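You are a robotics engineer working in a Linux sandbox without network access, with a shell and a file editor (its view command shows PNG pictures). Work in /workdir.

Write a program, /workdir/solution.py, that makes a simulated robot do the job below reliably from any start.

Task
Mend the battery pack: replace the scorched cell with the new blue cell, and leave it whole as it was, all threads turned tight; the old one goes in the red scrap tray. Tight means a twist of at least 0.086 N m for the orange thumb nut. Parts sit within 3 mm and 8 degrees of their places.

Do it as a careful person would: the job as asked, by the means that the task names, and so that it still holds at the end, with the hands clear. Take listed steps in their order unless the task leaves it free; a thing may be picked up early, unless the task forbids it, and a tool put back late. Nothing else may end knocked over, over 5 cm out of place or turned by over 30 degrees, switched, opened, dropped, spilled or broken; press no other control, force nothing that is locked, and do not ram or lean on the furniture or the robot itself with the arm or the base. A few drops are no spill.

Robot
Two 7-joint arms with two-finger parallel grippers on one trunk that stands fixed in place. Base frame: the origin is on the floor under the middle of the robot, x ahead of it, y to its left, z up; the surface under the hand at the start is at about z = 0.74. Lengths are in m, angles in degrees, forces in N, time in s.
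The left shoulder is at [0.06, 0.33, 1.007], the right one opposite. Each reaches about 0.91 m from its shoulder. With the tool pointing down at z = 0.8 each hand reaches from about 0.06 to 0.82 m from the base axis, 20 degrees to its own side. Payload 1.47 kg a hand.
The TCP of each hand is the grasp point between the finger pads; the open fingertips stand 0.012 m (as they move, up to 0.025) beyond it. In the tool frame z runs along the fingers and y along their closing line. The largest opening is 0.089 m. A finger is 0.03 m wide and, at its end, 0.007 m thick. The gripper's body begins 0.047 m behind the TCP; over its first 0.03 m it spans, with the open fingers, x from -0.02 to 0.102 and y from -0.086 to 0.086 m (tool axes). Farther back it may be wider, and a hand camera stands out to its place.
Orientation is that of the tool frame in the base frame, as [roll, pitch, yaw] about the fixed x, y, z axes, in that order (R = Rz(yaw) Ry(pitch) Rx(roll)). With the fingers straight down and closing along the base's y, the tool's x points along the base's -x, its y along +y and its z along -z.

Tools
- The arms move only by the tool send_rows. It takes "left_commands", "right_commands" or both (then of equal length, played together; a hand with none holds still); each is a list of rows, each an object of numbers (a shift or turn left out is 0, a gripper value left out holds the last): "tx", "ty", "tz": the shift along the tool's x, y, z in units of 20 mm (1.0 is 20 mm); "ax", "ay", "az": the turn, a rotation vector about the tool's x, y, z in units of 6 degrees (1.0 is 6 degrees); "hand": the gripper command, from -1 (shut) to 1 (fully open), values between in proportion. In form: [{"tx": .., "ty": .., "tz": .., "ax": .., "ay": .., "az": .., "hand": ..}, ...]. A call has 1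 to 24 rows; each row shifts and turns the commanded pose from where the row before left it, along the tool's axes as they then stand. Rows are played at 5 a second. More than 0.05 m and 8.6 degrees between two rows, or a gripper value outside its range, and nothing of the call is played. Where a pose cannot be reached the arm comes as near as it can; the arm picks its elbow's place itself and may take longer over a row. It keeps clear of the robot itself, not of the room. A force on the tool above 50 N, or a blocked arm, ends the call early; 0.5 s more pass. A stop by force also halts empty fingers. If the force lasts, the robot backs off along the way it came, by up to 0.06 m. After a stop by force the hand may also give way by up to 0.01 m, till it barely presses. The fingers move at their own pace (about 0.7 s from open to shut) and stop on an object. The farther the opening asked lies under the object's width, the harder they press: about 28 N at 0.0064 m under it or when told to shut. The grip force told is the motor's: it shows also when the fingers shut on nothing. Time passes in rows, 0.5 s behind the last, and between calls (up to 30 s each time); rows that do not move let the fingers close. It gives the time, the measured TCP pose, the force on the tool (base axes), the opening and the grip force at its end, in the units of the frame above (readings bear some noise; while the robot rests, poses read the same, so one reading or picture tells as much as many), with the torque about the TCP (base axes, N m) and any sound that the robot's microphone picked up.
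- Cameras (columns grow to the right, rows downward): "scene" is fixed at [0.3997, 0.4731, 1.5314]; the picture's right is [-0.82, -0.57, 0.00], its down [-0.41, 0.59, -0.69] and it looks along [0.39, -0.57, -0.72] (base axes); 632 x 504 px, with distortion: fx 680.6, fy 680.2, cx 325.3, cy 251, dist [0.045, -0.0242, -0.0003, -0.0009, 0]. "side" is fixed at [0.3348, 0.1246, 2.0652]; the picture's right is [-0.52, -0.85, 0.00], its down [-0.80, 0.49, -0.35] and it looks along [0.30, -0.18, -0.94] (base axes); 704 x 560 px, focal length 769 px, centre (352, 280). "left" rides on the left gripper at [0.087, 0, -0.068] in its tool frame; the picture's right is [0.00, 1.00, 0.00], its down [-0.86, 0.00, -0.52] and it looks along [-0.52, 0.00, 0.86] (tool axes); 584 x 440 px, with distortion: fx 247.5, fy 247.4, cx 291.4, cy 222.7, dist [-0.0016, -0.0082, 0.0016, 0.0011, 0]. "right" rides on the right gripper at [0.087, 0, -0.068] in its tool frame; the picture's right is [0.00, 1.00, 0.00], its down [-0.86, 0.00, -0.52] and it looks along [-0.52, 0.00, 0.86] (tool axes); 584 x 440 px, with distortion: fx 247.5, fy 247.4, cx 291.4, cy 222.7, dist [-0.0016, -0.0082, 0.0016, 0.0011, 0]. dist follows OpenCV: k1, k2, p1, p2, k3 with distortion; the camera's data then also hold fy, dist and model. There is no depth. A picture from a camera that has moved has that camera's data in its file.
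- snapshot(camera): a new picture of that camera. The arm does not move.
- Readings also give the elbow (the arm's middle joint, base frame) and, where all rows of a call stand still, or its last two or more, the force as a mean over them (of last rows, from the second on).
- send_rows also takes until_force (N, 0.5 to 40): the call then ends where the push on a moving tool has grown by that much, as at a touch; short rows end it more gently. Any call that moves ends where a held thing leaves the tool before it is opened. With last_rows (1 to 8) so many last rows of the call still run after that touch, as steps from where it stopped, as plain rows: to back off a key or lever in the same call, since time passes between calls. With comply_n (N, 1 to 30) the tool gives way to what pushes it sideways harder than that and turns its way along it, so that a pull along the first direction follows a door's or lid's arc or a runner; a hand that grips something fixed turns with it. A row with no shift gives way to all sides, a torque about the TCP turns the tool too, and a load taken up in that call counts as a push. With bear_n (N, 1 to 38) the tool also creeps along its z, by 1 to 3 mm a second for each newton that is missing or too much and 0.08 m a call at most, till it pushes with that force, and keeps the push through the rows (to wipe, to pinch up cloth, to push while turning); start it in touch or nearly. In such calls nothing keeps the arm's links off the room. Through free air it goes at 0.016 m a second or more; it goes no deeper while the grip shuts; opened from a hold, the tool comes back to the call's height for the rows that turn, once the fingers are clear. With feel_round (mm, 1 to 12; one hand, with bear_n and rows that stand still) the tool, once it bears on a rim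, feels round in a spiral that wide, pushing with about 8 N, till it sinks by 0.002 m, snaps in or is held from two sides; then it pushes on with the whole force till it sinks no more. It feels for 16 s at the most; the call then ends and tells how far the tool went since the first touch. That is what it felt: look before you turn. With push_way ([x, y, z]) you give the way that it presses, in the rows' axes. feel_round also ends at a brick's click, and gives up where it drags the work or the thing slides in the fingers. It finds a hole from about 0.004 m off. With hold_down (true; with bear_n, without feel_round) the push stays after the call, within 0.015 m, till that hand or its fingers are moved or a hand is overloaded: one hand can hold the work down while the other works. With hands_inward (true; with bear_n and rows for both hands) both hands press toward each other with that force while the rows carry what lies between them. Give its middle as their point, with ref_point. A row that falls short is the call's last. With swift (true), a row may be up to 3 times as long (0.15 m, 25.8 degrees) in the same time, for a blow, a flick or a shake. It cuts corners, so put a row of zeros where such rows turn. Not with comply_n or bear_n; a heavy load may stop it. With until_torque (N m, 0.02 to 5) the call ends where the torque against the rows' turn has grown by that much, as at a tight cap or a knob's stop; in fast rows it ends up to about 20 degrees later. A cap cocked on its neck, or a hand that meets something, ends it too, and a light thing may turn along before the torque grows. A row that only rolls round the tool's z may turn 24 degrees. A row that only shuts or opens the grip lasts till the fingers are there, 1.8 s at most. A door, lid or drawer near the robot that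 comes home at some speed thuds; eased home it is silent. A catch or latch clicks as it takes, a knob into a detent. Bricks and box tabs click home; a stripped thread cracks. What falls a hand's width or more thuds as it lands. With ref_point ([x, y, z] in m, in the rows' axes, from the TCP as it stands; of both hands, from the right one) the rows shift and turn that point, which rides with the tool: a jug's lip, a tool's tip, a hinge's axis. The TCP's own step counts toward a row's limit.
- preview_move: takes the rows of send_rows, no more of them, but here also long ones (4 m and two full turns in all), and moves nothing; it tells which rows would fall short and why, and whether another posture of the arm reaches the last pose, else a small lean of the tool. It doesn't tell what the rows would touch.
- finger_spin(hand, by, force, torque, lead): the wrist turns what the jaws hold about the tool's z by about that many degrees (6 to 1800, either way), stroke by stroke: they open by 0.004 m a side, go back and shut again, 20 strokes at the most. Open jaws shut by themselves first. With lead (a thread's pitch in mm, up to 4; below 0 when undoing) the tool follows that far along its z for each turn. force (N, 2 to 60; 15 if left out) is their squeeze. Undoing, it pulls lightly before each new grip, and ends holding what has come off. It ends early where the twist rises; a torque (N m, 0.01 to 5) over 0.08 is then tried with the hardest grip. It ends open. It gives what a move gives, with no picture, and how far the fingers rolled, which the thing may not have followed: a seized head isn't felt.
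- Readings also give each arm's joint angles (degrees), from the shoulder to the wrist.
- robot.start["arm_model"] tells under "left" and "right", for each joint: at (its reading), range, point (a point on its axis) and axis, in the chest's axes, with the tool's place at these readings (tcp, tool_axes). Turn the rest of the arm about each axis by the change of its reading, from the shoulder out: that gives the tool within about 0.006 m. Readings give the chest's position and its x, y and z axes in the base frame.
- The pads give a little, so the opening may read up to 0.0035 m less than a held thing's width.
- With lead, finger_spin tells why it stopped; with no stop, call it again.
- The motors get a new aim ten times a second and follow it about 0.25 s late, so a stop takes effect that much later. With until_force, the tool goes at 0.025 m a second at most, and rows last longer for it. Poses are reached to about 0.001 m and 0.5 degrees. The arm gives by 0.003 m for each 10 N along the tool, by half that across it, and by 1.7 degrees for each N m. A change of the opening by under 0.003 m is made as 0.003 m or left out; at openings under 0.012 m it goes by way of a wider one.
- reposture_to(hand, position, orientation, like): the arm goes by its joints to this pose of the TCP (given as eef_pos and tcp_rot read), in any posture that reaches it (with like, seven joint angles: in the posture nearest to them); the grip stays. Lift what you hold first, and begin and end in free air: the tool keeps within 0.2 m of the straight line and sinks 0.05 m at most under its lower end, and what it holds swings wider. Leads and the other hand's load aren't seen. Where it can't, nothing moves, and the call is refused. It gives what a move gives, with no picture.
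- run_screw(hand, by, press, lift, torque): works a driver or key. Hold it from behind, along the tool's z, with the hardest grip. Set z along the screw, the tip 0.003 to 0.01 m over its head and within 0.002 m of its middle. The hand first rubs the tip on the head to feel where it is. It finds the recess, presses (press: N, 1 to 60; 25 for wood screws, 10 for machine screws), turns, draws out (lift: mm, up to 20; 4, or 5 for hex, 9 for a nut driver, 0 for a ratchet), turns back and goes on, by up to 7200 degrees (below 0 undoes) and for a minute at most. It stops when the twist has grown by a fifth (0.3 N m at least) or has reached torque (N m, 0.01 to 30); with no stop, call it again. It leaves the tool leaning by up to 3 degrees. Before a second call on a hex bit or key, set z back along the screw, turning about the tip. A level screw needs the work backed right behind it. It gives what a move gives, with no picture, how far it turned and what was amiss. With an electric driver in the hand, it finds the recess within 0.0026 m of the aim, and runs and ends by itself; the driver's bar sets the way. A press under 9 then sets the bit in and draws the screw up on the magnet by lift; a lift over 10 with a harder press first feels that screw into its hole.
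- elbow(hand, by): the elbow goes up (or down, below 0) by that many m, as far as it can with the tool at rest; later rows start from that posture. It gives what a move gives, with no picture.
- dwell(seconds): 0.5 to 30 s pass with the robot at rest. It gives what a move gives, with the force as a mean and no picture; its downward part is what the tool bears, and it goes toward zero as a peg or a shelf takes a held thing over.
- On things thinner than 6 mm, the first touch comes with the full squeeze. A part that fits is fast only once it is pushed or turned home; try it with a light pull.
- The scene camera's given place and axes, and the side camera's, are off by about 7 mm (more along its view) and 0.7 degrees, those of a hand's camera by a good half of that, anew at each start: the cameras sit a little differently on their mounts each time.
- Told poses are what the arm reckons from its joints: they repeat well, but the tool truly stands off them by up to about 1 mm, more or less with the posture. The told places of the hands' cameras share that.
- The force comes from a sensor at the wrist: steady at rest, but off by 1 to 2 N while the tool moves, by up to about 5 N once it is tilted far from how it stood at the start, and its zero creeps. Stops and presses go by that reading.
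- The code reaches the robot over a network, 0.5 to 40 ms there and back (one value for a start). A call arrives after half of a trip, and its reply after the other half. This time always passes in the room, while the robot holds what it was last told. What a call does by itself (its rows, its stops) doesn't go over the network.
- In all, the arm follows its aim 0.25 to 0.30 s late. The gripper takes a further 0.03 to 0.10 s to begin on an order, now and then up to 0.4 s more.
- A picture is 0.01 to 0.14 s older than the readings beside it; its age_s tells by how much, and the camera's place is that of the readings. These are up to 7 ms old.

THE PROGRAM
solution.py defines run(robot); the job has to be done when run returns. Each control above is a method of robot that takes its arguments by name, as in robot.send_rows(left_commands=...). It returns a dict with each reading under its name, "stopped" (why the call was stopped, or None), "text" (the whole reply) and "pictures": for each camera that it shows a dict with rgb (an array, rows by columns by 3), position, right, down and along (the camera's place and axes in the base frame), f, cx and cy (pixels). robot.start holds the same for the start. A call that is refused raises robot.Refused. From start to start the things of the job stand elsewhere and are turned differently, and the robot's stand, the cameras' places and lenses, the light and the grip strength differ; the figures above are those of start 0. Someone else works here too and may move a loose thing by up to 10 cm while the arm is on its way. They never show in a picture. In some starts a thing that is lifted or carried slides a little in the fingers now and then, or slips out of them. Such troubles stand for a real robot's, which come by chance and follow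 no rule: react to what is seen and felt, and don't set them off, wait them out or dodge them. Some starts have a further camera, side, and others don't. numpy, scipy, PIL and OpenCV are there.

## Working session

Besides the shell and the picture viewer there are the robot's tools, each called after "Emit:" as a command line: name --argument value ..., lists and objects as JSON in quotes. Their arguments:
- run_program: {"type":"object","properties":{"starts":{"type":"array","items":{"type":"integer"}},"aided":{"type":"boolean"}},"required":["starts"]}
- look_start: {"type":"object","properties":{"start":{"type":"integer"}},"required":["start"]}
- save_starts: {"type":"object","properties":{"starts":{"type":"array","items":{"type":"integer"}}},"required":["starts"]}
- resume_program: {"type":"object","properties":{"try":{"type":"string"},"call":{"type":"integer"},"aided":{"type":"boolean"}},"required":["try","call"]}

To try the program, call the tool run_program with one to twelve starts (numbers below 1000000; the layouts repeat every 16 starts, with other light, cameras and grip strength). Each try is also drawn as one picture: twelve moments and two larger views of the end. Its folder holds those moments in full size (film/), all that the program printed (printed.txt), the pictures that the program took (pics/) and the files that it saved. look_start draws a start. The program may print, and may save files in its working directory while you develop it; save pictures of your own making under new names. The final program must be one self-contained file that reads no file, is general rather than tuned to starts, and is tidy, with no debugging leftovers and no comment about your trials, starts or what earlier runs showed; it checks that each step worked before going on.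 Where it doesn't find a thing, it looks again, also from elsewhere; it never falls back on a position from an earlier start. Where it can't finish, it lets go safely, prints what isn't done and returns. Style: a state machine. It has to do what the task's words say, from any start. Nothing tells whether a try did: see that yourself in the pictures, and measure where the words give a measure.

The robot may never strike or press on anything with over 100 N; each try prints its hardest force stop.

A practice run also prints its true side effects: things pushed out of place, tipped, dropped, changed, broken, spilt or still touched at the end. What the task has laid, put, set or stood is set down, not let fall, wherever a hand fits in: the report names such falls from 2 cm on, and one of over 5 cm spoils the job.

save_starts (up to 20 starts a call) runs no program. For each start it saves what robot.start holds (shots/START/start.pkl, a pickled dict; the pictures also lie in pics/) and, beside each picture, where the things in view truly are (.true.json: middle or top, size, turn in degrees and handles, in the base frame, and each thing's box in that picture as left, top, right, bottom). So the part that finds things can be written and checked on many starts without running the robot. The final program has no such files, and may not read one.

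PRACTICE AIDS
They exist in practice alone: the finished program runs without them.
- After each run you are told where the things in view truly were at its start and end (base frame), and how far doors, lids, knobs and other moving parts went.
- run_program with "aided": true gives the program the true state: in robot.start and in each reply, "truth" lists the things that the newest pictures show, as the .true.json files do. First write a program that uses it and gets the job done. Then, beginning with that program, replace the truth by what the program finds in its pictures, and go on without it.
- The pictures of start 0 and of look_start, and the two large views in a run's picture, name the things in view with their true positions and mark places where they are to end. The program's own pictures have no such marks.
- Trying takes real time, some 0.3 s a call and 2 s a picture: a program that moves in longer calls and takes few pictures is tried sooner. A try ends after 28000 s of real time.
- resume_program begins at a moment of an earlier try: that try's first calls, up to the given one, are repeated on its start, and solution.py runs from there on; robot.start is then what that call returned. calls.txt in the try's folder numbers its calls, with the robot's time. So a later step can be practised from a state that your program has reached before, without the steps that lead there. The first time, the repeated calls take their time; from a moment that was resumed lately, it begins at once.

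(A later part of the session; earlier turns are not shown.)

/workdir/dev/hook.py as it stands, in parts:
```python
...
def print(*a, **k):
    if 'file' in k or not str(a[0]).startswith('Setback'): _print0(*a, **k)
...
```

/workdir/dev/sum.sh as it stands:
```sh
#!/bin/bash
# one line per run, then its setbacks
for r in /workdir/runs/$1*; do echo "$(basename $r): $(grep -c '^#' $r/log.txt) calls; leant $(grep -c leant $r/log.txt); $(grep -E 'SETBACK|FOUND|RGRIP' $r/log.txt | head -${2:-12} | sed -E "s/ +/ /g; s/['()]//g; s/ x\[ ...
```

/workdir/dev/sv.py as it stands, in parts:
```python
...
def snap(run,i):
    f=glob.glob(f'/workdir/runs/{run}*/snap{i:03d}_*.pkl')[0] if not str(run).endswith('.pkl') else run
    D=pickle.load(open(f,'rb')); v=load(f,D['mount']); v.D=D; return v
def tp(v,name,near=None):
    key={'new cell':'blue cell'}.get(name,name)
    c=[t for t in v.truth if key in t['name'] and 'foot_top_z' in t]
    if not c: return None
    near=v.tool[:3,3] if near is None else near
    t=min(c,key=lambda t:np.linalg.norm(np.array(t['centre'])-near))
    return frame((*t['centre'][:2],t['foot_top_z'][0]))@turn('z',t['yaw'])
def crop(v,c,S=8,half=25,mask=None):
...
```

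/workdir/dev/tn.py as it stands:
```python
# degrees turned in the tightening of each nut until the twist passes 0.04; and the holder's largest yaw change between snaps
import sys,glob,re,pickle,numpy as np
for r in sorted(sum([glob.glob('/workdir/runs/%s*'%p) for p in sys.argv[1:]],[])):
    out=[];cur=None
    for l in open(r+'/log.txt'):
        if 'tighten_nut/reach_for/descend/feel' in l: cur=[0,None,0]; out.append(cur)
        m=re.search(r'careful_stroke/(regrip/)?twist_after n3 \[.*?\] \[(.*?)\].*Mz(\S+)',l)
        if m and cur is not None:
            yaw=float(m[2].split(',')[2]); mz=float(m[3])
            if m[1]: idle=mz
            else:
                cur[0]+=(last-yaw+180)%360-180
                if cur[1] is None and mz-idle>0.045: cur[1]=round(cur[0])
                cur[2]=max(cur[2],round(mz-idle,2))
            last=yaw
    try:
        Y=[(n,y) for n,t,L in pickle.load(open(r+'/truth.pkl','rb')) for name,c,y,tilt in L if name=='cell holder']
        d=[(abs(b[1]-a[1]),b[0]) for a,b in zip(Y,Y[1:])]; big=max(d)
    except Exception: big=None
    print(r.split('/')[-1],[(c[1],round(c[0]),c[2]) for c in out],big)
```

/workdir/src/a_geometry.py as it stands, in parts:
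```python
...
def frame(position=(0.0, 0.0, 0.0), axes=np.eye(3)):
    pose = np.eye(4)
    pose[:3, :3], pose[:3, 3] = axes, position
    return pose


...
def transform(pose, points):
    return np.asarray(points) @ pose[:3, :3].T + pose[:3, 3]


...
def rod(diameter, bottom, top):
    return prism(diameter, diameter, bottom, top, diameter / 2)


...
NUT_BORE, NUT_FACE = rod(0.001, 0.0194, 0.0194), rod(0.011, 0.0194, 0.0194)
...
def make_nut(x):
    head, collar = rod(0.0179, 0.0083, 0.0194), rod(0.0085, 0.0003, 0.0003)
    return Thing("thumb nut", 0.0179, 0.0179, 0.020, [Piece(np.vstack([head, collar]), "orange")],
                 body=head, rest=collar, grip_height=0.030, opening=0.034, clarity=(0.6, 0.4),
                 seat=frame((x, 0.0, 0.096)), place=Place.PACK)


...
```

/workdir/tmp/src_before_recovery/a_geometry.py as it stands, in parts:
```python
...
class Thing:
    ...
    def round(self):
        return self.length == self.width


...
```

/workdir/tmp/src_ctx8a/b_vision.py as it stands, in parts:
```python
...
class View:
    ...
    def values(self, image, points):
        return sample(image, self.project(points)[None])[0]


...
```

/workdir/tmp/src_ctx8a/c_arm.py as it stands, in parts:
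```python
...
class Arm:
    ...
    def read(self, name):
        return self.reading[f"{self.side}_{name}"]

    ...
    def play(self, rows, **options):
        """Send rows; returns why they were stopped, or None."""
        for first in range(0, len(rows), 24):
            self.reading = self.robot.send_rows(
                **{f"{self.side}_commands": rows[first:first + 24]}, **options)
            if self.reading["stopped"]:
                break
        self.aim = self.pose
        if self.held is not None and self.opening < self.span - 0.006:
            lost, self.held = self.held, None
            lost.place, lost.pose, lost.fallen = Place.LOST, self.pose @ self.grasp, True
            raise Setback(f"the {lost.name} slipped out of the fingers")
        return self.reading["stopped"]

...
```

```bash
cd /workdir && dev/sum.sh 047 30 | sed -E 's/ err \[[^]]*\]//g; s/ true tilt [0-9]+,?//g; s/ out of the fingers//g; s/ heading -?[0-9]+//g' | cut -c1-900; python dev/tn.py 047 | cut -c1-200
```

```text
047_start128: 729 calls; leant 0; !! the cover slipped; FOUND cover ASKEW, tilt 36; RGRIP cover right p 30;!! the contact board slipped; FOUND contact board ASKEW, tilt 180; RGRIP contact board right p -15;!! the contact board slipped; FOUND contact board ASKEW, tilt 180; RGRIP contact board left p -30; FOUND contact board ASKEW, tilt 90; RGRIP contact board right p 60;!! the new cell slipped; FOUND new cell ASKEW, tilt 90;!! the new cell lies where no hand can get at it; FOUND new cell ASKEW, tilt 90;!! the new cell lies where no hand can get at it; FOUND new cell ASKEW, tilt 90;!! the new cell lies where no hand can get at it; FOUND new cell ASKEW, tilt 90;!! the new cell lies where no hand can get at it; FOUND new cell ASKEW, tilt 90;!! the new cell lies where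 no hand can get at it; FOUND new cell ASKEW, tilt 90;!! the new cell lies where no hand can get at it; FOUND new cell ASKEW, t
047_start129: 1030 calls; leant 0; !! the cover slipped; FOUND cover ASKEW, tilt 75; RGRIP cover left p -30; FOUND cover ASKEW, tilt 90; RGRIP cover right p 60;!! the cover slipped; FOUND cover TABLE, tilt 0;!! the contact board slipped; FOUND contact board ASKEW, tilt 180; RGRIP contact board right p -30; FOUND contact board ASKEW, tilt 90; RGRIP contact board right p -30;!! the new cell slipped; FOUND new cell ASKEW, tilt 90;!! the new cell lies where no hand can get at it; FOUND new cell ASKEW, tilt 90; RGRIP new cell left p 0; FOUND new cell ASKEW, tilt 90; RGRIP new cell right p -30;!! the contact board slipped; FOUND contact board TABLE, tilt 0;
047_start130: 860 calls; leant 0; !! the cover slipped; FOUND cover PACK, tilt 0;!! the contact board slipped; FOUND contact board TABLE, tilt 0;!! the new cell slipped; FOUND new cell ASKEW, tilt 0; RGRIP new cell right p 0;!! the contact board cant be gripped in the usual way where it stands; RGRIP contact board right p 0;!! the contact board isnt standing where it was; FOUND contact board TABLE, tilt 0;!! the contact board isnt standing where it was; FOUND contact board TABLE, tilt 0;!! the contact board isnt standing where it was; FOUND contact board TABLE, tilt 0;
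047_start131: 4978 calls; leant 0; !! the cover slipped; FOUND cover ASKEW, tilt 90; RGRIP cover right p -30; FOUND cover ASKEW, tilt 90; RGRIP cover right p 60;!! the contact board slipped; FOUND contact board TABLE, tilt 0;!! the new cell slipped; FOUND new cell ASKEW, tilt 79; RGRIP new cell left p 60;!! the thumb nut doesnt go onto its seat; FOUND thumb nut ASKEW, tilt 178; RGRIP thumb nut right p 60; FOUND thumb nut ASKEW, tilt 90; RGRIP thumb nut right p 60;!! the thumb nut doesnt come tight;!! the thumb nut doesnt come tight;!! the thumb nut doesnt come tight;!! the thumb nut doesnt come tight;!! the thumb nut doesnt come tight;!! the thumb nut doesnt come tight;!! the thumb nut doesnt come tight;!! the thumb nut doesnt come tight;!! the thumb nut doesnt come tight;!! the thumb nut doesnt come tight;!! the thumb nut isnt between the fingers; FOUND thumb nut ASKEW, tilt 179; RGRIP 
047_start132: 1022 calls; leant 0; !! the cover slipped; FOUND cover ASKEW, tilt 90; RGRIP cover left p 0; FOUND cover ASKEW, tilt 90; RGRIP cover right p -30; FOUND cover ASKEW, tilt 90; RGRIP cover right p 60;!! the contact board slipped; FOUND contact board ASKEW, tilt 14; RGRIP contact board left p 0;!! the new cell isnt standing where it was; FOUND new cell ASKEW, tilt 90; RGRIP new cell left p 45; FOUND new cell ASKEW, tilt 90; RGRIP new cell left p 60;!! the new cell slipped; FOUND new cell ASKEW, tilt 90; RGRIP new cell right p 60;!! the thumb nut isnt standing where it was; FOUND thumb nut ASKEW, tilt 90; RGRIP thumb nut left p 60;
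047_start133: 1266 calls; leant 0; !! the cover slipped; FOUND cover ASKEW, tilt 90; RGRIP cover right p -30;!! the cover slipped; FOUND cover ASKEW, tilt 90; RGRIP cover right p 60; FOUND cover ASKEW, tilt 90; RGRIP cover left p 60;!! the contact board slipped; FOUND contact board TABLE, tilt 0;!! the new cell slipped; FOUND new cell ASKEW, tilt 90; RGRIP new cell right p 60;!! the right hand didnt get where it was sent; RGRIP new cell right p 60;!! the right hand didnt get where it was sent; RGRIP new cell right p 60;!! the right hand didnt get where it was sent; RGRIP new cell right p 60;!! the right hand didnt get where it was sent; RGRIP new cell right p 60;!! the right hand didnt get where it was sent; RGRIP new cell left p 0;!! the new cell cant be got between the fingers; FOUND new cell ASKEW, tilt 90; RGRIP new cell left p 0;!! the new cell cant be got between the fingers; FOUND
047_start134: 904 calls; leant 0; !! the cover slipped; FOUND cover ASKEW, tilt 90; RGRIP cover left p -30; FOUND cover ASKEW, tilt 90; RGRIP cover right p 60;!! the contact board slipped; FOUND contact board TABLE, tilt 0;!! the new cell slipped; FOUND new cell ASKEW, tilt 90; RGRIP new cell right p -30;!! the new cell slipped; FOUND new cell ASKEW, tilt 90; RGRIP new cell right p 0; FOUND new cell ASKEW, tilt 90; RGRIP new cell right p -30;!! the new cell has moved; FOUND new cell ASKEW, tilt 90; RGRIP new cell right p -30;!! the contact board cant be gripped in the usual way where it stands;!! the contact board lies where no hand can get at it; FOUND contact board ASKEW, tilt 180;!! the contact board lies where no hand can get at it; FOUND contact board ASKEW, tilt 180;!! the contact board lies where no hand can get at it; FOUND contact board TABLE, tilt 0;!! the contact board cant be
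047_start135: 912 calls; leant 0; !! the cover slipped; FOUND cover ASKEW, tilt 90; RGRIP cover left p -30; FOUND cover ASKEW, tilt 90; RGRIP cover left p -30;!! the contact board slipped; FOUND contact board TABLE, tilt 0;!! the new cell slipped; FOUND new cell ASKEW, tilt 90; RGRIP new cell left p 0;!! the new cell cant be got between the fingers; FOUND new cell ASKEW, tilt 90; RGRIP new cell left p 0;!! the new cell cant be got between the fingers; FOUND new cell ASKEW, tilt 90; RGRIP new cell left p 0; FOUND new cell ASKEW, tilt 90; RGRIP new cell right p -30;!! the new cell slipped; FOUND new cell ASKEW, tilt 90; RGRIP new cell right p -30;!! the new cell has moved; FOUND new cell ASKEW, tilt 90; RGRIP new cell left p -30;!! the contact board cant be gripped in the usual way where it stands;!! the contact board lies where no hand can get at it; FOUND contact board ASKEW, tilt 2;!! t
047_start128 [] (1.0, 198)
047_start129 [(280, 328, 0.12), (250, 325, 0.12)] (3.0, 643)
047_start130 [(260, 305, 0.16), (270, 323, 0.12)] (1.0, 845)
047_start131 [(270, 309, 0.14), (None, 2759, 0.02), (None, 2760, 0.02), (None, 2761, 0.02), (None, 2759, 0.02), (None, 2759, 0.02), (None, 2759, 0.02), (None, 2761, 0.02), (None, 2758, 0.02), (None, 2
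047_start132 [(270, 318, 0.12), (259, 320, 0.2)] (3.0, 1004)
047_start133 [(270, 312, 0.16), (250, 301, 0.13)] (2.0, 1184)
047_start134 [] (1.0, 198)
047_start135 [] (1.0, 115)
```

```bash
cd /workdir && cat dev/tt.py | head -20; python dev/tt.py 047_start131 nut | cut -c1-160 | head -30; grep -nE "SETBACK|FOUND|RGRIP|DROP" runs/047_start131/log.txt | cut -c1-150 | sed -n '9,40p'
```

```text
# truth changes of a thing over a run: python dev/tt.py <run> <name>
import pickle,sys,glob,re,numpy as np
r=glob.glob('/workdir/runs/%s*'%sys.argv[1])[0]; T=pickle.load(open(r+'/truth.pkl','rb')); seen=[]
tag={int(m[1]):m[2] for m in re.finditer(r'#(\d+) SNAP \d+ (\S+)',open(r+'/log.txt').read())}
for n,t,L in T:
    for name,c,yaw,tilt in L:
        if sys.argv[2] in name and c[2]<0.80:
            k=[s for s in seen if np.linalg.norm(np.array(s[0])-c)<0.003]
            if k: k[0][3]=(n,tag.get(n))
            else: seen.append([c,tilt,(n,tag.get(n)),None])
for s in seen: print(*s)
[0.466, -0.21, 0.779] 0 (118, 'undo_nut/park/set_down/look') (812, 'right_part/park/set_down/look')
[0.467, -0.209, 0.75] 0 (124, 'undo_nut/park/set_down/look') (324, 'lift_board/take/look')
[0.465, -0.127, 0.779] 0 (200, 'undo_nut/park/set_down/look') None
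[0.464, -0.127, 0.75] 0 (205, 'undo_nut/park/set_down/look') (324, 'lift_board/take/look')
[0.412, -0.206, 0.75] 180 (334, 'find_part/find/rough_poses/look_round/look_from/look') (639, 'fit_nut/install/take_to/take/reach_for/close_in/look')
[0.426, -0.143, 0.75] 180 (334, 'find_part/find/rough_poses/look_round/look_from/look') (527, 'fit_nut/install/take_to/take/reach_for/close_in/look')
[0.464, -0.206, 0.778] 91 (766, 'right_part/park/set_down/look') None
[0.464, -0.206, 0.749] 90 (776, 'find_part/find/rough_poses/look_round/look_from/look') (823, 'fit_nut/install/take_to/take/reach_for/close_in/look')
[0.41, -0.225, 0.75] 0 (826, 'fit_nut/install/take_to/take/reach_for/close_in/look') (836, 'fit_nut/install/take_to/take/reach_for/close_in/look')
[0.464, -0.02, 0.778] 89 (4774, 'right_part/park/set_down/look') None
[0.455, -0.025, 0.749] 90 (4783, 'find_part/find/rough_poses/look_round/look_from/look') (4805, 'right_part/take_askew/look')
[0.48, -0.015, 0.778] 1 (4819, 'right_part/park/set_down/look') None
[0.481, -0.016, 0.75] 0 (4824, 'right_part/park/set_down/look') (4832, 'fit_nut/install/take_to/take/reach_for/close_in/look')
474:   FOUND contact board ('TABLE', 'mid [ 480. -152.  745.] err [ 0.07 -0.2   0.02] tilt 0 true tilt 0', 'x[ 0.27 -0.96  0.  ] z[0. 0. 1.]')
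535:>>>> DROP new cell f 0.80 pitch 20
539:!!!! SETBACK the new cell slipped out of the fingers
573:   FOUND new cell ('ASKEW', 'mid [571.  12. 755.] err [ 1.15  1.29 -0.4 ] tilt 79 true tilt 78', 'x[-0.13 -0.17  0.98] z[0.22 0.96 0.2 ]')
574:   RGRIP new cell left cost 0.16 span 0.018 top [0. 0. 1.] pitch 60 heading -103 in thing [ 8.24  0.76 48.73]
1160:!!!! SETBACK the thumb nut doesn't go onto its seat
1224:   FOUND thumb nut ('ASKEW', 'mid [ 466. -209.  752.] err [-0.12  0.25  2.47] tilt 178 true tilt 180', 'x[-0.51 -0.86 -0.03] z[ 0.01  0.03 -1.  ]
1225:   RGRIP thumb nut right cost 1.67 span 0.018 top [-0.46  0.89 -0.  ] pitch 60 heading -58 in thing [-6.79 12.97 -9.18]
1303:   FOUND thumb nut ('ASKEW', 'mid [ 465. -206.  749.] err [ 0.56  0.37 -0.01] tilt 90 true tilt 90', 'x[ 0.98 -0.02  0.2 ] z[-0.02 -1.    0.  ]')
1304:   RGRIP thumb nut right cost 0.52 span 0.018 top [-0.  0.  1.] pitch 60 heading 89 in thing [ 3.68 17.68 31.13]
1901:!!!! SETBACK the thumb nut doesn't come tight
2260:!!!! SETBACK the thumb nut doesn't come tight
2619:!!!! SETBACK the thumb nut doesn't come tight
2978:!!!! SETBACK the thumb nut doesn't come tight
3337:!!!! SETBACK the thumb nut doesn't come tight
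3696:!!!! SETBACK the thumb nut doesn't come tight
4055:!!!! SETBACK the thumb nut doesn't come tight
4414:!!!! SETBACK the thumb nut doesn't come tight
4773:!!!! SETBACK the thumb nut doesn't come tight
5132:!!!! SETBACK the thumb nut doesn't come tight
5401:!!!! SETBACK the thumb nut isn't between the fingers
5430:   FOUND thumb nut ('ASKEW', 'mid [ 619. -179.  847.] err [0.37 0.21 1.37] tilt 179 true tilt 180', 'x[-0.06 -1.    0.01] z[ 0.01 -0.01 -1.  ]')
5431:   RGRIP thumb nut left cost 1.65 span 0.018 top [ 0.13  0.99 -0.  ] pitch 60 heading 4 in thing [ 2.02 14.84 -7.89]
5492:   FOUND thumb nut ('ASKEW', 'mid [455. -25. 749.] err [ 0.3   0.14 -0.03] tilt 90 true tilt 90', 'x[-0.08 -0.01  1.  ] z[-0.1  1.   0. ]')
5493:   RGRIP thumb nut left cost 0.57 span 0.018 top [0. 0. 1.] pitch 60 heading -84 in thing [18.01  1.38 31.13]
```

```bash
cd /workdir && python dev/tt.py 047_start135 nut | cut -c1-160 | head; grep -nE "SETBACK|FOUND|RGRIP|DROP" runs/047_start135/log.txt | cut -c1-130 | head -40
```

```text
[0.369, 0.049, 0.779] 0 (118, 'undo_nut/park/set_down/look') None
[0.37, 0.048, 0.75] 0 (123, 'undo_nut/park/set_down/look') (218, 'lift_cover/take/look')
[0.367, -0.16, 0.78] 0 (200, 'undo_nut/park/set_down/look') None
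[0.367, -0.16, 0.75] 0 (205, 'undo_nut/park/set_down/look') (910, 'find_part/find/look_round/look_from/look')
[0.985, -0.305, 0.009] 90 (227, 'find_part/find/rough_poses/look_round/look_from/look') (910, 'find_part/find/look_round/look_from/look')
280:>>>> DROP cover f 0.30 pitch 20
284:!!!! SETBACK the cover slipped out of the fingers
314:   FOUND cover ('ASKEW', 'mid [429. -32. 759.] err [ 0.06 -0.5   0.48] tilt 90 true tilt 90', 'x[-0.13 -0.99 -0.  ] z[-0.99  0
315:   RGRIP cover left cost 1.38 span 0.080 top [-1. -0. -0.] pitch -30 heading 82 in thing [-66.44  17.07  40.  ]
450:   FOUND cover ('ASKEW', 'mid [369. -49. 818.] err [-0.25 -0.5  -0.09] tilt 90 true tilt 90', 'x[ 0. -0. -1.] z[ 1.   -0.01  0
451:   RGRIP cover left cost 0.28 span 0.039 top [-0.  0.  1.] pitch -30 heading -0 in thing [-54.73   0.    61.21]
504:>>>> DROP contact board f 0.43 pitch 20
508:!!!! SETBACK the contact board slipped out of the fingers
538:   FOUND contact board ('TABLE', 'mid [462. -50. 745.] err [0.17 0.57 0.03] tilt 0 true tilt 0', 'x[-0.01 -1.    0.  ] z[-0.  
600:>>>> DROP new cell f 0.01 pitch 0
604:!!!! SETBACK the new cell slipped out of the fingers
628:   FOUND new cell ('ASKEW', 'mid [596. 156. 753.] err [-0.83  0.32  0.19] tilt 90 true tilt 90', 'x[ 0.03 -0.09  1.  ] z[ 0.96
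629:   RGRIP new cell left cost 1.01 span 0.064 top [ 1.   -0.09  0.  ] pitch 0 heading 106 in thing [12.21 -3.67 32.  ]
640:!!!! SETBACK the new cell can't be got between the fingers
665:   FOUND new cell ('ASKEW', 'mid [596. 156. 753.] err [-0.78  0.38  0.16] tilt 90 true tilt 90', 'x[ 0.28 -0.95  0.13] z[ 0.96
666:   RGRIP new cell left cost 1.01 span 0.064 top [ 0.13 -0.99  0.  ] pitch 0 heading -74 in thing [  4.05 -12.09  32.  ]
677:!!!! SETBACK the new cell can't be got between the fingers
701:   FOUND new cell ('ASKEW', 'mid [596. 156. 753.] err [-0.67  0.23  0.19] tilt 90 true tilt 90', 'x[-0.01  0.04  1.  ] z[ 0.96
702:   RGRIP new cell left cost 1.03 span 0.018 top [1.   0.04 0.  ] pitch 0 heading 16 in thing [18.49  0.74 28.5 ]
757:   FOUND new cell ('ASKEW', 'mid [370. -49. 749.] err [-0.43 -0.94  0.16] tilt 90 true tilt 90', 'x[0.02 0.   1.  ] z[ 0.01 -1
758:   RGRIP new cell right cost 0.53 span 0.018 top [0. 0. 1.] pitch -30 heading -90 in thing [21.43  0.5  51.88]
772:!!!! SETBACK the new cell slipped out of the fingers
799:   FOUND new cell ('ASKEW', 'mid [370. -47. 749.] err [ 0.04 -0.74  0.16] tilt 90 true tilt 90', 'x[ 1.    0.01 -0.  ] z[ 0.01
800:   RGRIP new cell right cost 0.53 span 0.018 top [0. 0. 1.] pitch -30 heading -89 in thing [-0.03 21.43 51.88]
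808:!!!! SETBACK the new cell has moved
837:   FOUND new cell ('ASKEW', 'mid [315.  12. 749.] err [-1.24 -0.09  0.17] tilt 90 true tilt 90', 'x[ 0.12 -0.03  0.99] z[-0.27
838:   RGRIP new cell left cost 0.52 span 0.018 top [0. 0. 1.] pitch -30 heading -106 in thing [20.86  2.72 28.56]
915:!!!! SETBACK the contact board can't be gripped in the usual way where it stands
916:!!!! SETBACK the contact board lies where no hand can get at it
944:   FOUND contact board ('ASKEW', 'mid [462. -51. 746.] err [0.34 0.49 0.52] tilt 2 true tilt 0', 'x[-0.01 -1.   -0.  ] z[-0.04
945:!!!! SETBACK the contact board lies where no hand can get at it
973:   FOUND contact board ('TABLE', 'mid [462. -50. 745.] err [0.43 0.58 0.03] tilt 0 true tilt 0', 'x[-0.01 -1.   -0.  ] z[-0. -
974:!!!! SETBACK the contact board can't be gripped in the usual way where it stands
975:!!!! SETBACK the contact board lies where no hand can get at it
1003:   FOUND contact board ('TABLE', 'mid [463. -50. 745.] err [0.6  0.62 0.  ] tilt 0 true tilt 0', 'x[-0.01 -1.   -0.  ] z[-0. 
1004:!!!! SETBACK the contact board can't be gripped in the usual way where it stands
1005:!!!! SETBACK the contact board lies where no hand can get at it
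1034:   FOUND contact board ('TABLE', 'mid [462. -50. 745.] err [0.29 0.63 0.04] tilt 0 true tilt 0', 'x[-0.01 -1.   -0.  ] z[-0. 
1035:!!!! SETBACK the contact board can't be gripped in the usual way where it stands
1036:!!!! SETBACK the contact board lies where no hand can get at it
```

```bash
cd /workdir && grep -nE "SNAP.*fit_nut/install/take_to/take/reach_for/close_in|fit thumb nut" runs/047_start131/log.txt | cut -c1-150 | head -8; echo; grep -nE -B6 "isn't standing" runs/047_start130/log.txt | grep -E "SNAP|fit " | cut -c1-150 | head -12; cat > tmp/x.py <<'EOF'
exec(open('/workdir/dev/sv.py').read())
import re
L=open('/workdir/runs/047_start131/log.txt').read()
ns=[int(m) for m in re.findall(r'SNAP (\d+) fit_nut/install/take_to/take/reach_for/close_in',L)]
print(ns); ims=[]
for n in ns[:4]+ns[-2:]:
    v=snap('047_start131',n); p=tp(v,'thumb nut'); ims.append(crop(v,p[:3,3]+(0,0,0.01),S=5,half=26))
L=open('/workdir/runs/047_start130/log.txt').read()
ns=[int(m) for m in re.findall(r'SNAP (\d+) fit_board/install/take_to/take/reach_for/close_in',L)]
print(ns); v=snap('047_start130',ns[0]); p=tp(v,'contact board')
big=cv2.resize(v.image[...,::-1].clip(0,255).astype(np.uint8),(690,520))
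cv2.imwrite('/workdir/tmp/a.png',np.hstack([np.vstack([np.hstack(ims[:3]),np.hstack(ims[3:6])]),big]))
EOF
python tmp/x.py
```

```text
167:   fit thumb nut 1 sup 0.98 vis 1.00 [ 467.5 -209.7  740. ] yaw 161.1 TRUE-ERR [ 0.46 -0.7  -0.03] yaw 0.0 tilt 0
271:   fit thumb nut 1 sup 1.00 vis 1.00 [ 465.2 -127.9  740. ] yaw 155.1 TRUE-ERR [ 1.17 -0.9  -0.03] yaw 0.0 tilt 0
731:#521 SNAP 104 fit_nut/install/take_to/take/reach_for/close_in/look
732:   fit thumb nut 1 sup 0.00 vis 1.00 [ 465.2 -127.9  740. ] yaw 155.1 TRUE-ERR [39.17 15.1  -0.  ] yaw 0.0 tilt 180
733:   fit thumb nut 1 sup 0.78 vis 1.00 [ 428.6 -141.3  740. ] yaw 174.2 TRUE-ERR [ 2.58  1.66 -0.01] yaw 0.0 tilt 180
736:#524 SNAP 105 fit_nut/install/take_to/take/reach_for/close_in/look
737:   fit thumb nut 1 sup 0.79 vis 1.00 [ 427.9 -141.9  740. ] yaw 178.2 TRUE-ERR [ 1.89  1.06 -0.01] yaw 0.0 tilt 180
740:#527 SNAP 106 fit_nut/install/take_to/take/reach_for/close_in/look

673-#447 SNAP 87 fit_board/refit/install/take_to/take/reach_for/close_in/look
674-   fit contact board 1 sup 0.60 vis 1.00 [ 448.2 -158.5  740. ] yaw 154.7 TRUE-ERR [0.21 0.55 0.02] yaw -0.3 tilt 0
675-   fit contact board 1 sup 0.65 vis 1.00 [ 448.2 -158.5  740. ] yaw 154.7 TRUE-ERR [0.18 0.53 0.02] yaw -0.3 tilt 0
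708-#472 SNAP 96 fit_board/refit/install/take_to/take/reach_for/close_in/look
709-   fit contact board 1 sup 0.65 vis 1.00 [ 448.1 -158.3  740. ] yaw 155.0 TRUE-ERR [0.14 0.7  0.02] yaw -0.0 tilt 0
710-   fit contact board 1 sup 0.69 vis 1.00 [ 448.1 -158.4  740. ] yaw 154.9 TRUE-ERR [0.13 0.58 0.02] yaw -0.1 tilt 0
742-#496 SNAP 105 fit_board/refit/install/take_to/take/reach_for/close_in/look
743-   fit contact board 1 sup 0.64 vis 1.00 [ 448.1 -158.4  740. ] yaw 155.1 TRUE-ERR [0.14 0.59 0.01] yaw 0.1 tilt 0
744-   fit contact board 1 sup 0.62 vis 1.00 [ 448.1 -158.4  740. ] yaw 155.0 TRUE-ERR [0.13 0.56 0.01] yaw -0.0 tilt 0
[104, 105, 106, 117, 118, 119, 158, 159, 160, 161, 162, 236, 237]
[]Traceback (most recent call last):
  File "/workdir/tmp/x.py", line 10, in <module>
    print(ns); v=snap('047_start130',ns[0]); p=tp(v,'contact board')
                                     ~~^^^
IndexError: list index out of range
```

View /workdir/tmp/a.png

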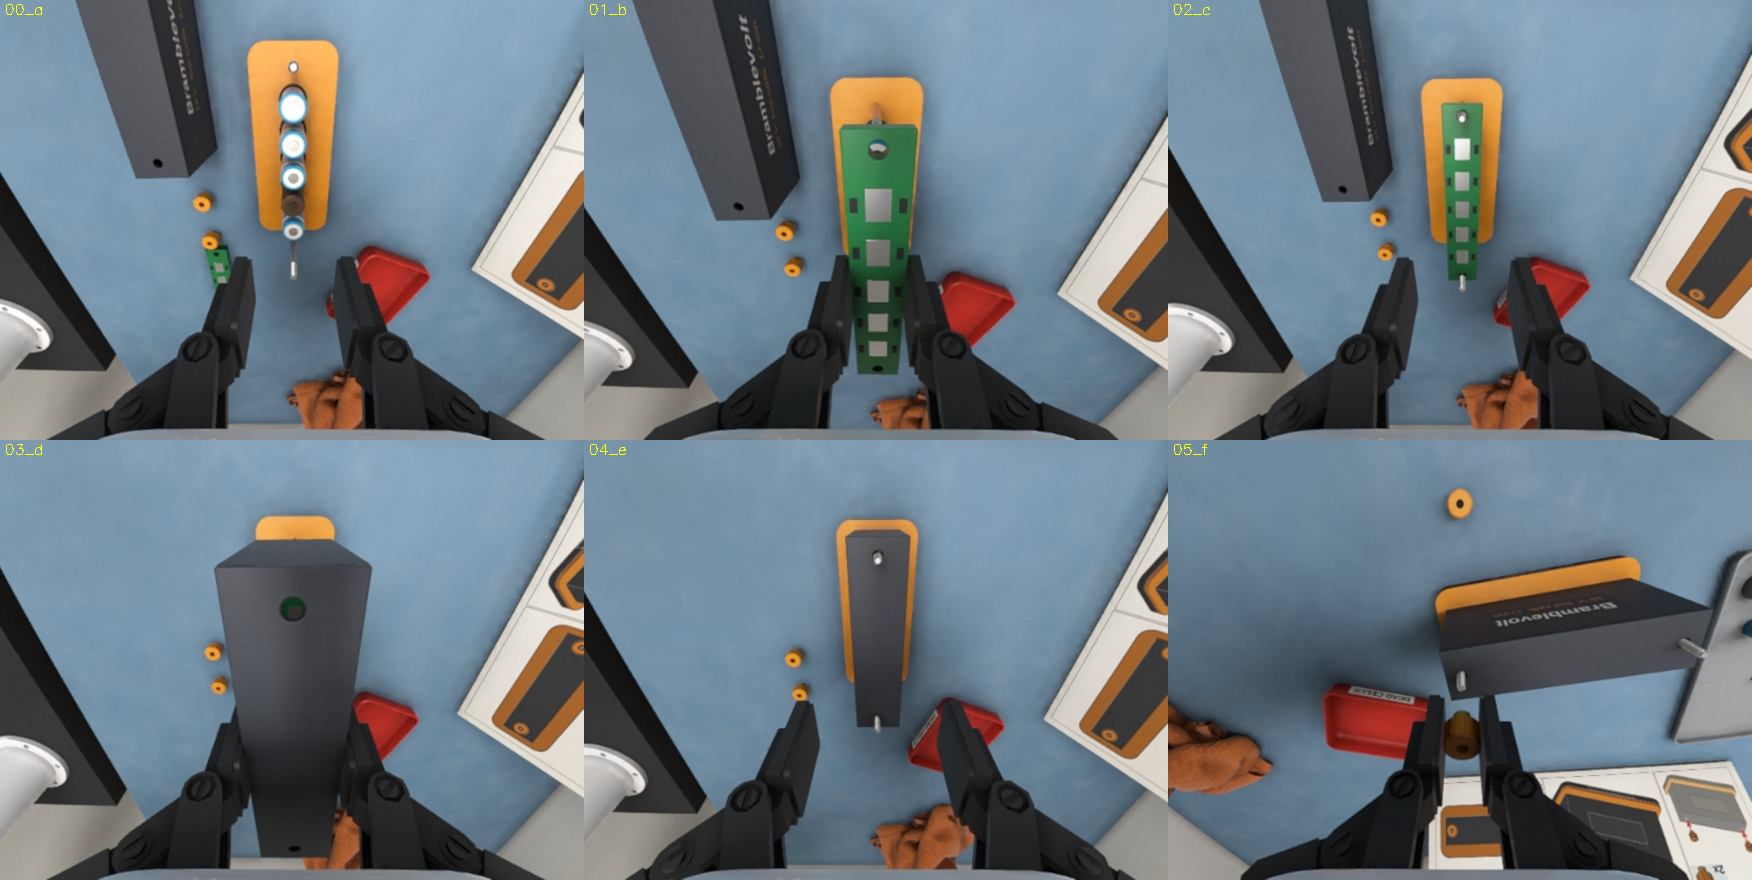

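```bash
cd /workdir && sed -i 's#fit_board/install#fit_board/refit/install#; s#ns\[:4\]+ns\[-2:\]#[105,106,118,119,236,237]#' tmp/x.py && rm tmp/a.png && python tmp/x.py
```

```text
[104, 105, 106, 117, 118, 119, 158, 159, 160, 161, 162, 236, 237]
[87, 96, 105, 114, 115]
```

View /workdir/tmp/a.png

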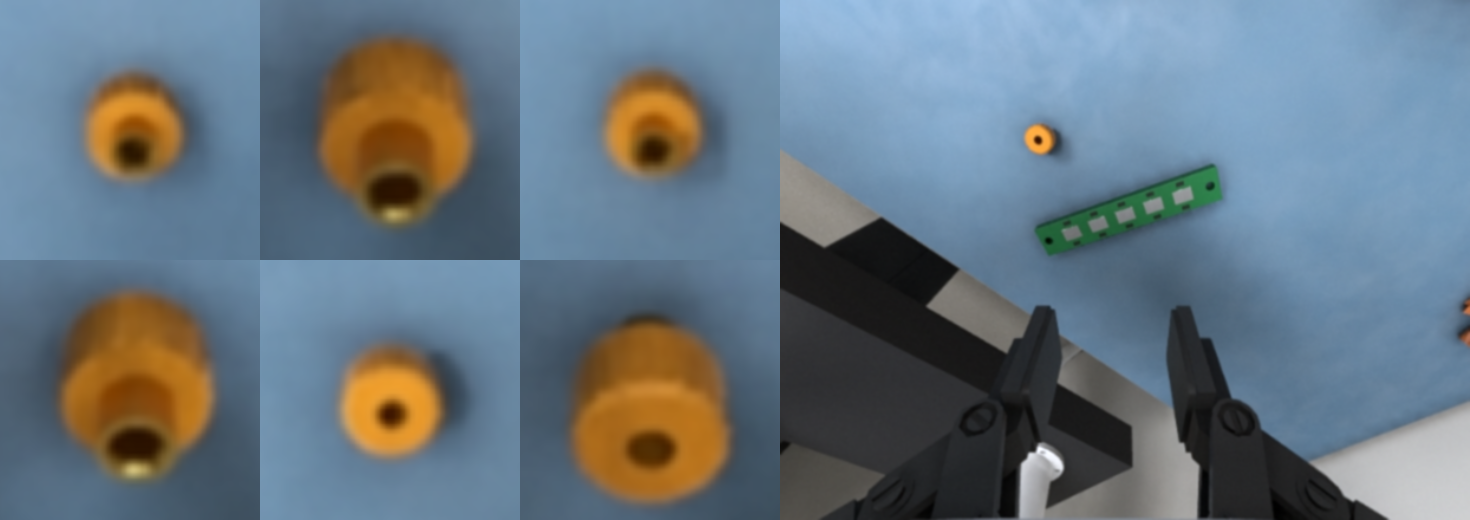

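```bash
cd /workdir && cat > tmp/nutface.py <<'EOF'
exec(open('/workdir/dev/sv.py').read())
import re,collections
nut=make_nut(0); out=collections.defaultdict(list)
for r in sorted(glob.glob('/workdir/runs/04[147]_*'))+sorted(glob.glob('/workdir/runs/036_*')):
    L=open(r+'/log.txt').read()
    for m in re.finditer(r'SNAP (\d+) (\S+)\n\s+fit thumb nut (\d) sup ([\d.]+) vis \S+ \[(.*?)\].*tilt (\d+)',L):
        if float(m[4])<0.45: continue
        v=snap(r.split('/')[-1],int(m[1])); pose=frame(np.array(m[5].split(),float)/1e3)
        R=v.image[...,0]; row=[]
        for d in (0.010,0.011,0.012):
            f=v.values(R,transform(pose,rod(d,0.0194,0.0194))); row.append(np.percentile(f,10)/np.median(f))
        row.append(v.values(R,transform(pose,NUT_BORE)).mean()/np.median(f)); row.append(float(m[4]))
        out[(m[6] if int(m[6]) in (0,180) else 'other',m[3])].append(row)
for k,v in sorted(out.items()):
    v=np.array(v); print(k,len(v)); print(np.round(np.percentile(v,[0,2,50,100],axis=0).T,2).tolist())
EOF
python tmp/nutface.py
```

```text
('0', '1') 177
[[0.69, 0.72, 0.96, 1.0], [0.68, 0.72, 0.97, 1.0], [0.69, 0.72, 0.96, 1.0], [0.06, 0.08, 0.27, 0.48], [0.64, 0.66, 0.94, 1.0]]
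('0', '2') 80
[[0.81, 0.82, 0.95, 0.98], [0.81, 0.81, 0.94, 0.98], [0.8, 0.81, 0.94, 0.97], [0.1, 0.11, 0.42, 0.51], [0.62, 0.63, 0.86, 1.0]]
('180', '1') 3
[[0.39, 0.4, 0.45, 0.5], [0.45, 0.45, 0.5, 0.54], [0.56, 0.56, 0.58, 0.59], [0.43, 0.44, 0.49, 1.1], [0.62, 0.63, 0.79, 0.88]]
('180', '2') 2
[[0.64, 0.64, 0.67, 0.7], [0.77, 0.77, 0.79, 0.81], [0.77, 0.77, 0.78, 0.78], [0.67, 0.67, 0.7, 0.72], [0.53, 0.53, 0.55, 0.56]]
```

```bash
cd /workdir && ls && wc -l src/*.py && cat build.sh
```

```text
build.sh
dev
pics
runs
shots
solution.py
src
start0
tmp
  322 src/a_geometry.py
  399 src/b_vision.py
  198 src/c_arm.py
  836 src/d_job.py
  313 src/e_fsm.py
 2068 total
#!/bin/bash
cd /workdir
cat src/a_geometry.py src/b_vision.py src/c_arm.py src/d_job.py src/e_fsm.py > solution.py
[ "$1" = final ] || cat dev/hook.py "$@" >> solution.py
python -c "import ast;ast.parse(open('solution.py').read())" && wc -l solution.py
```

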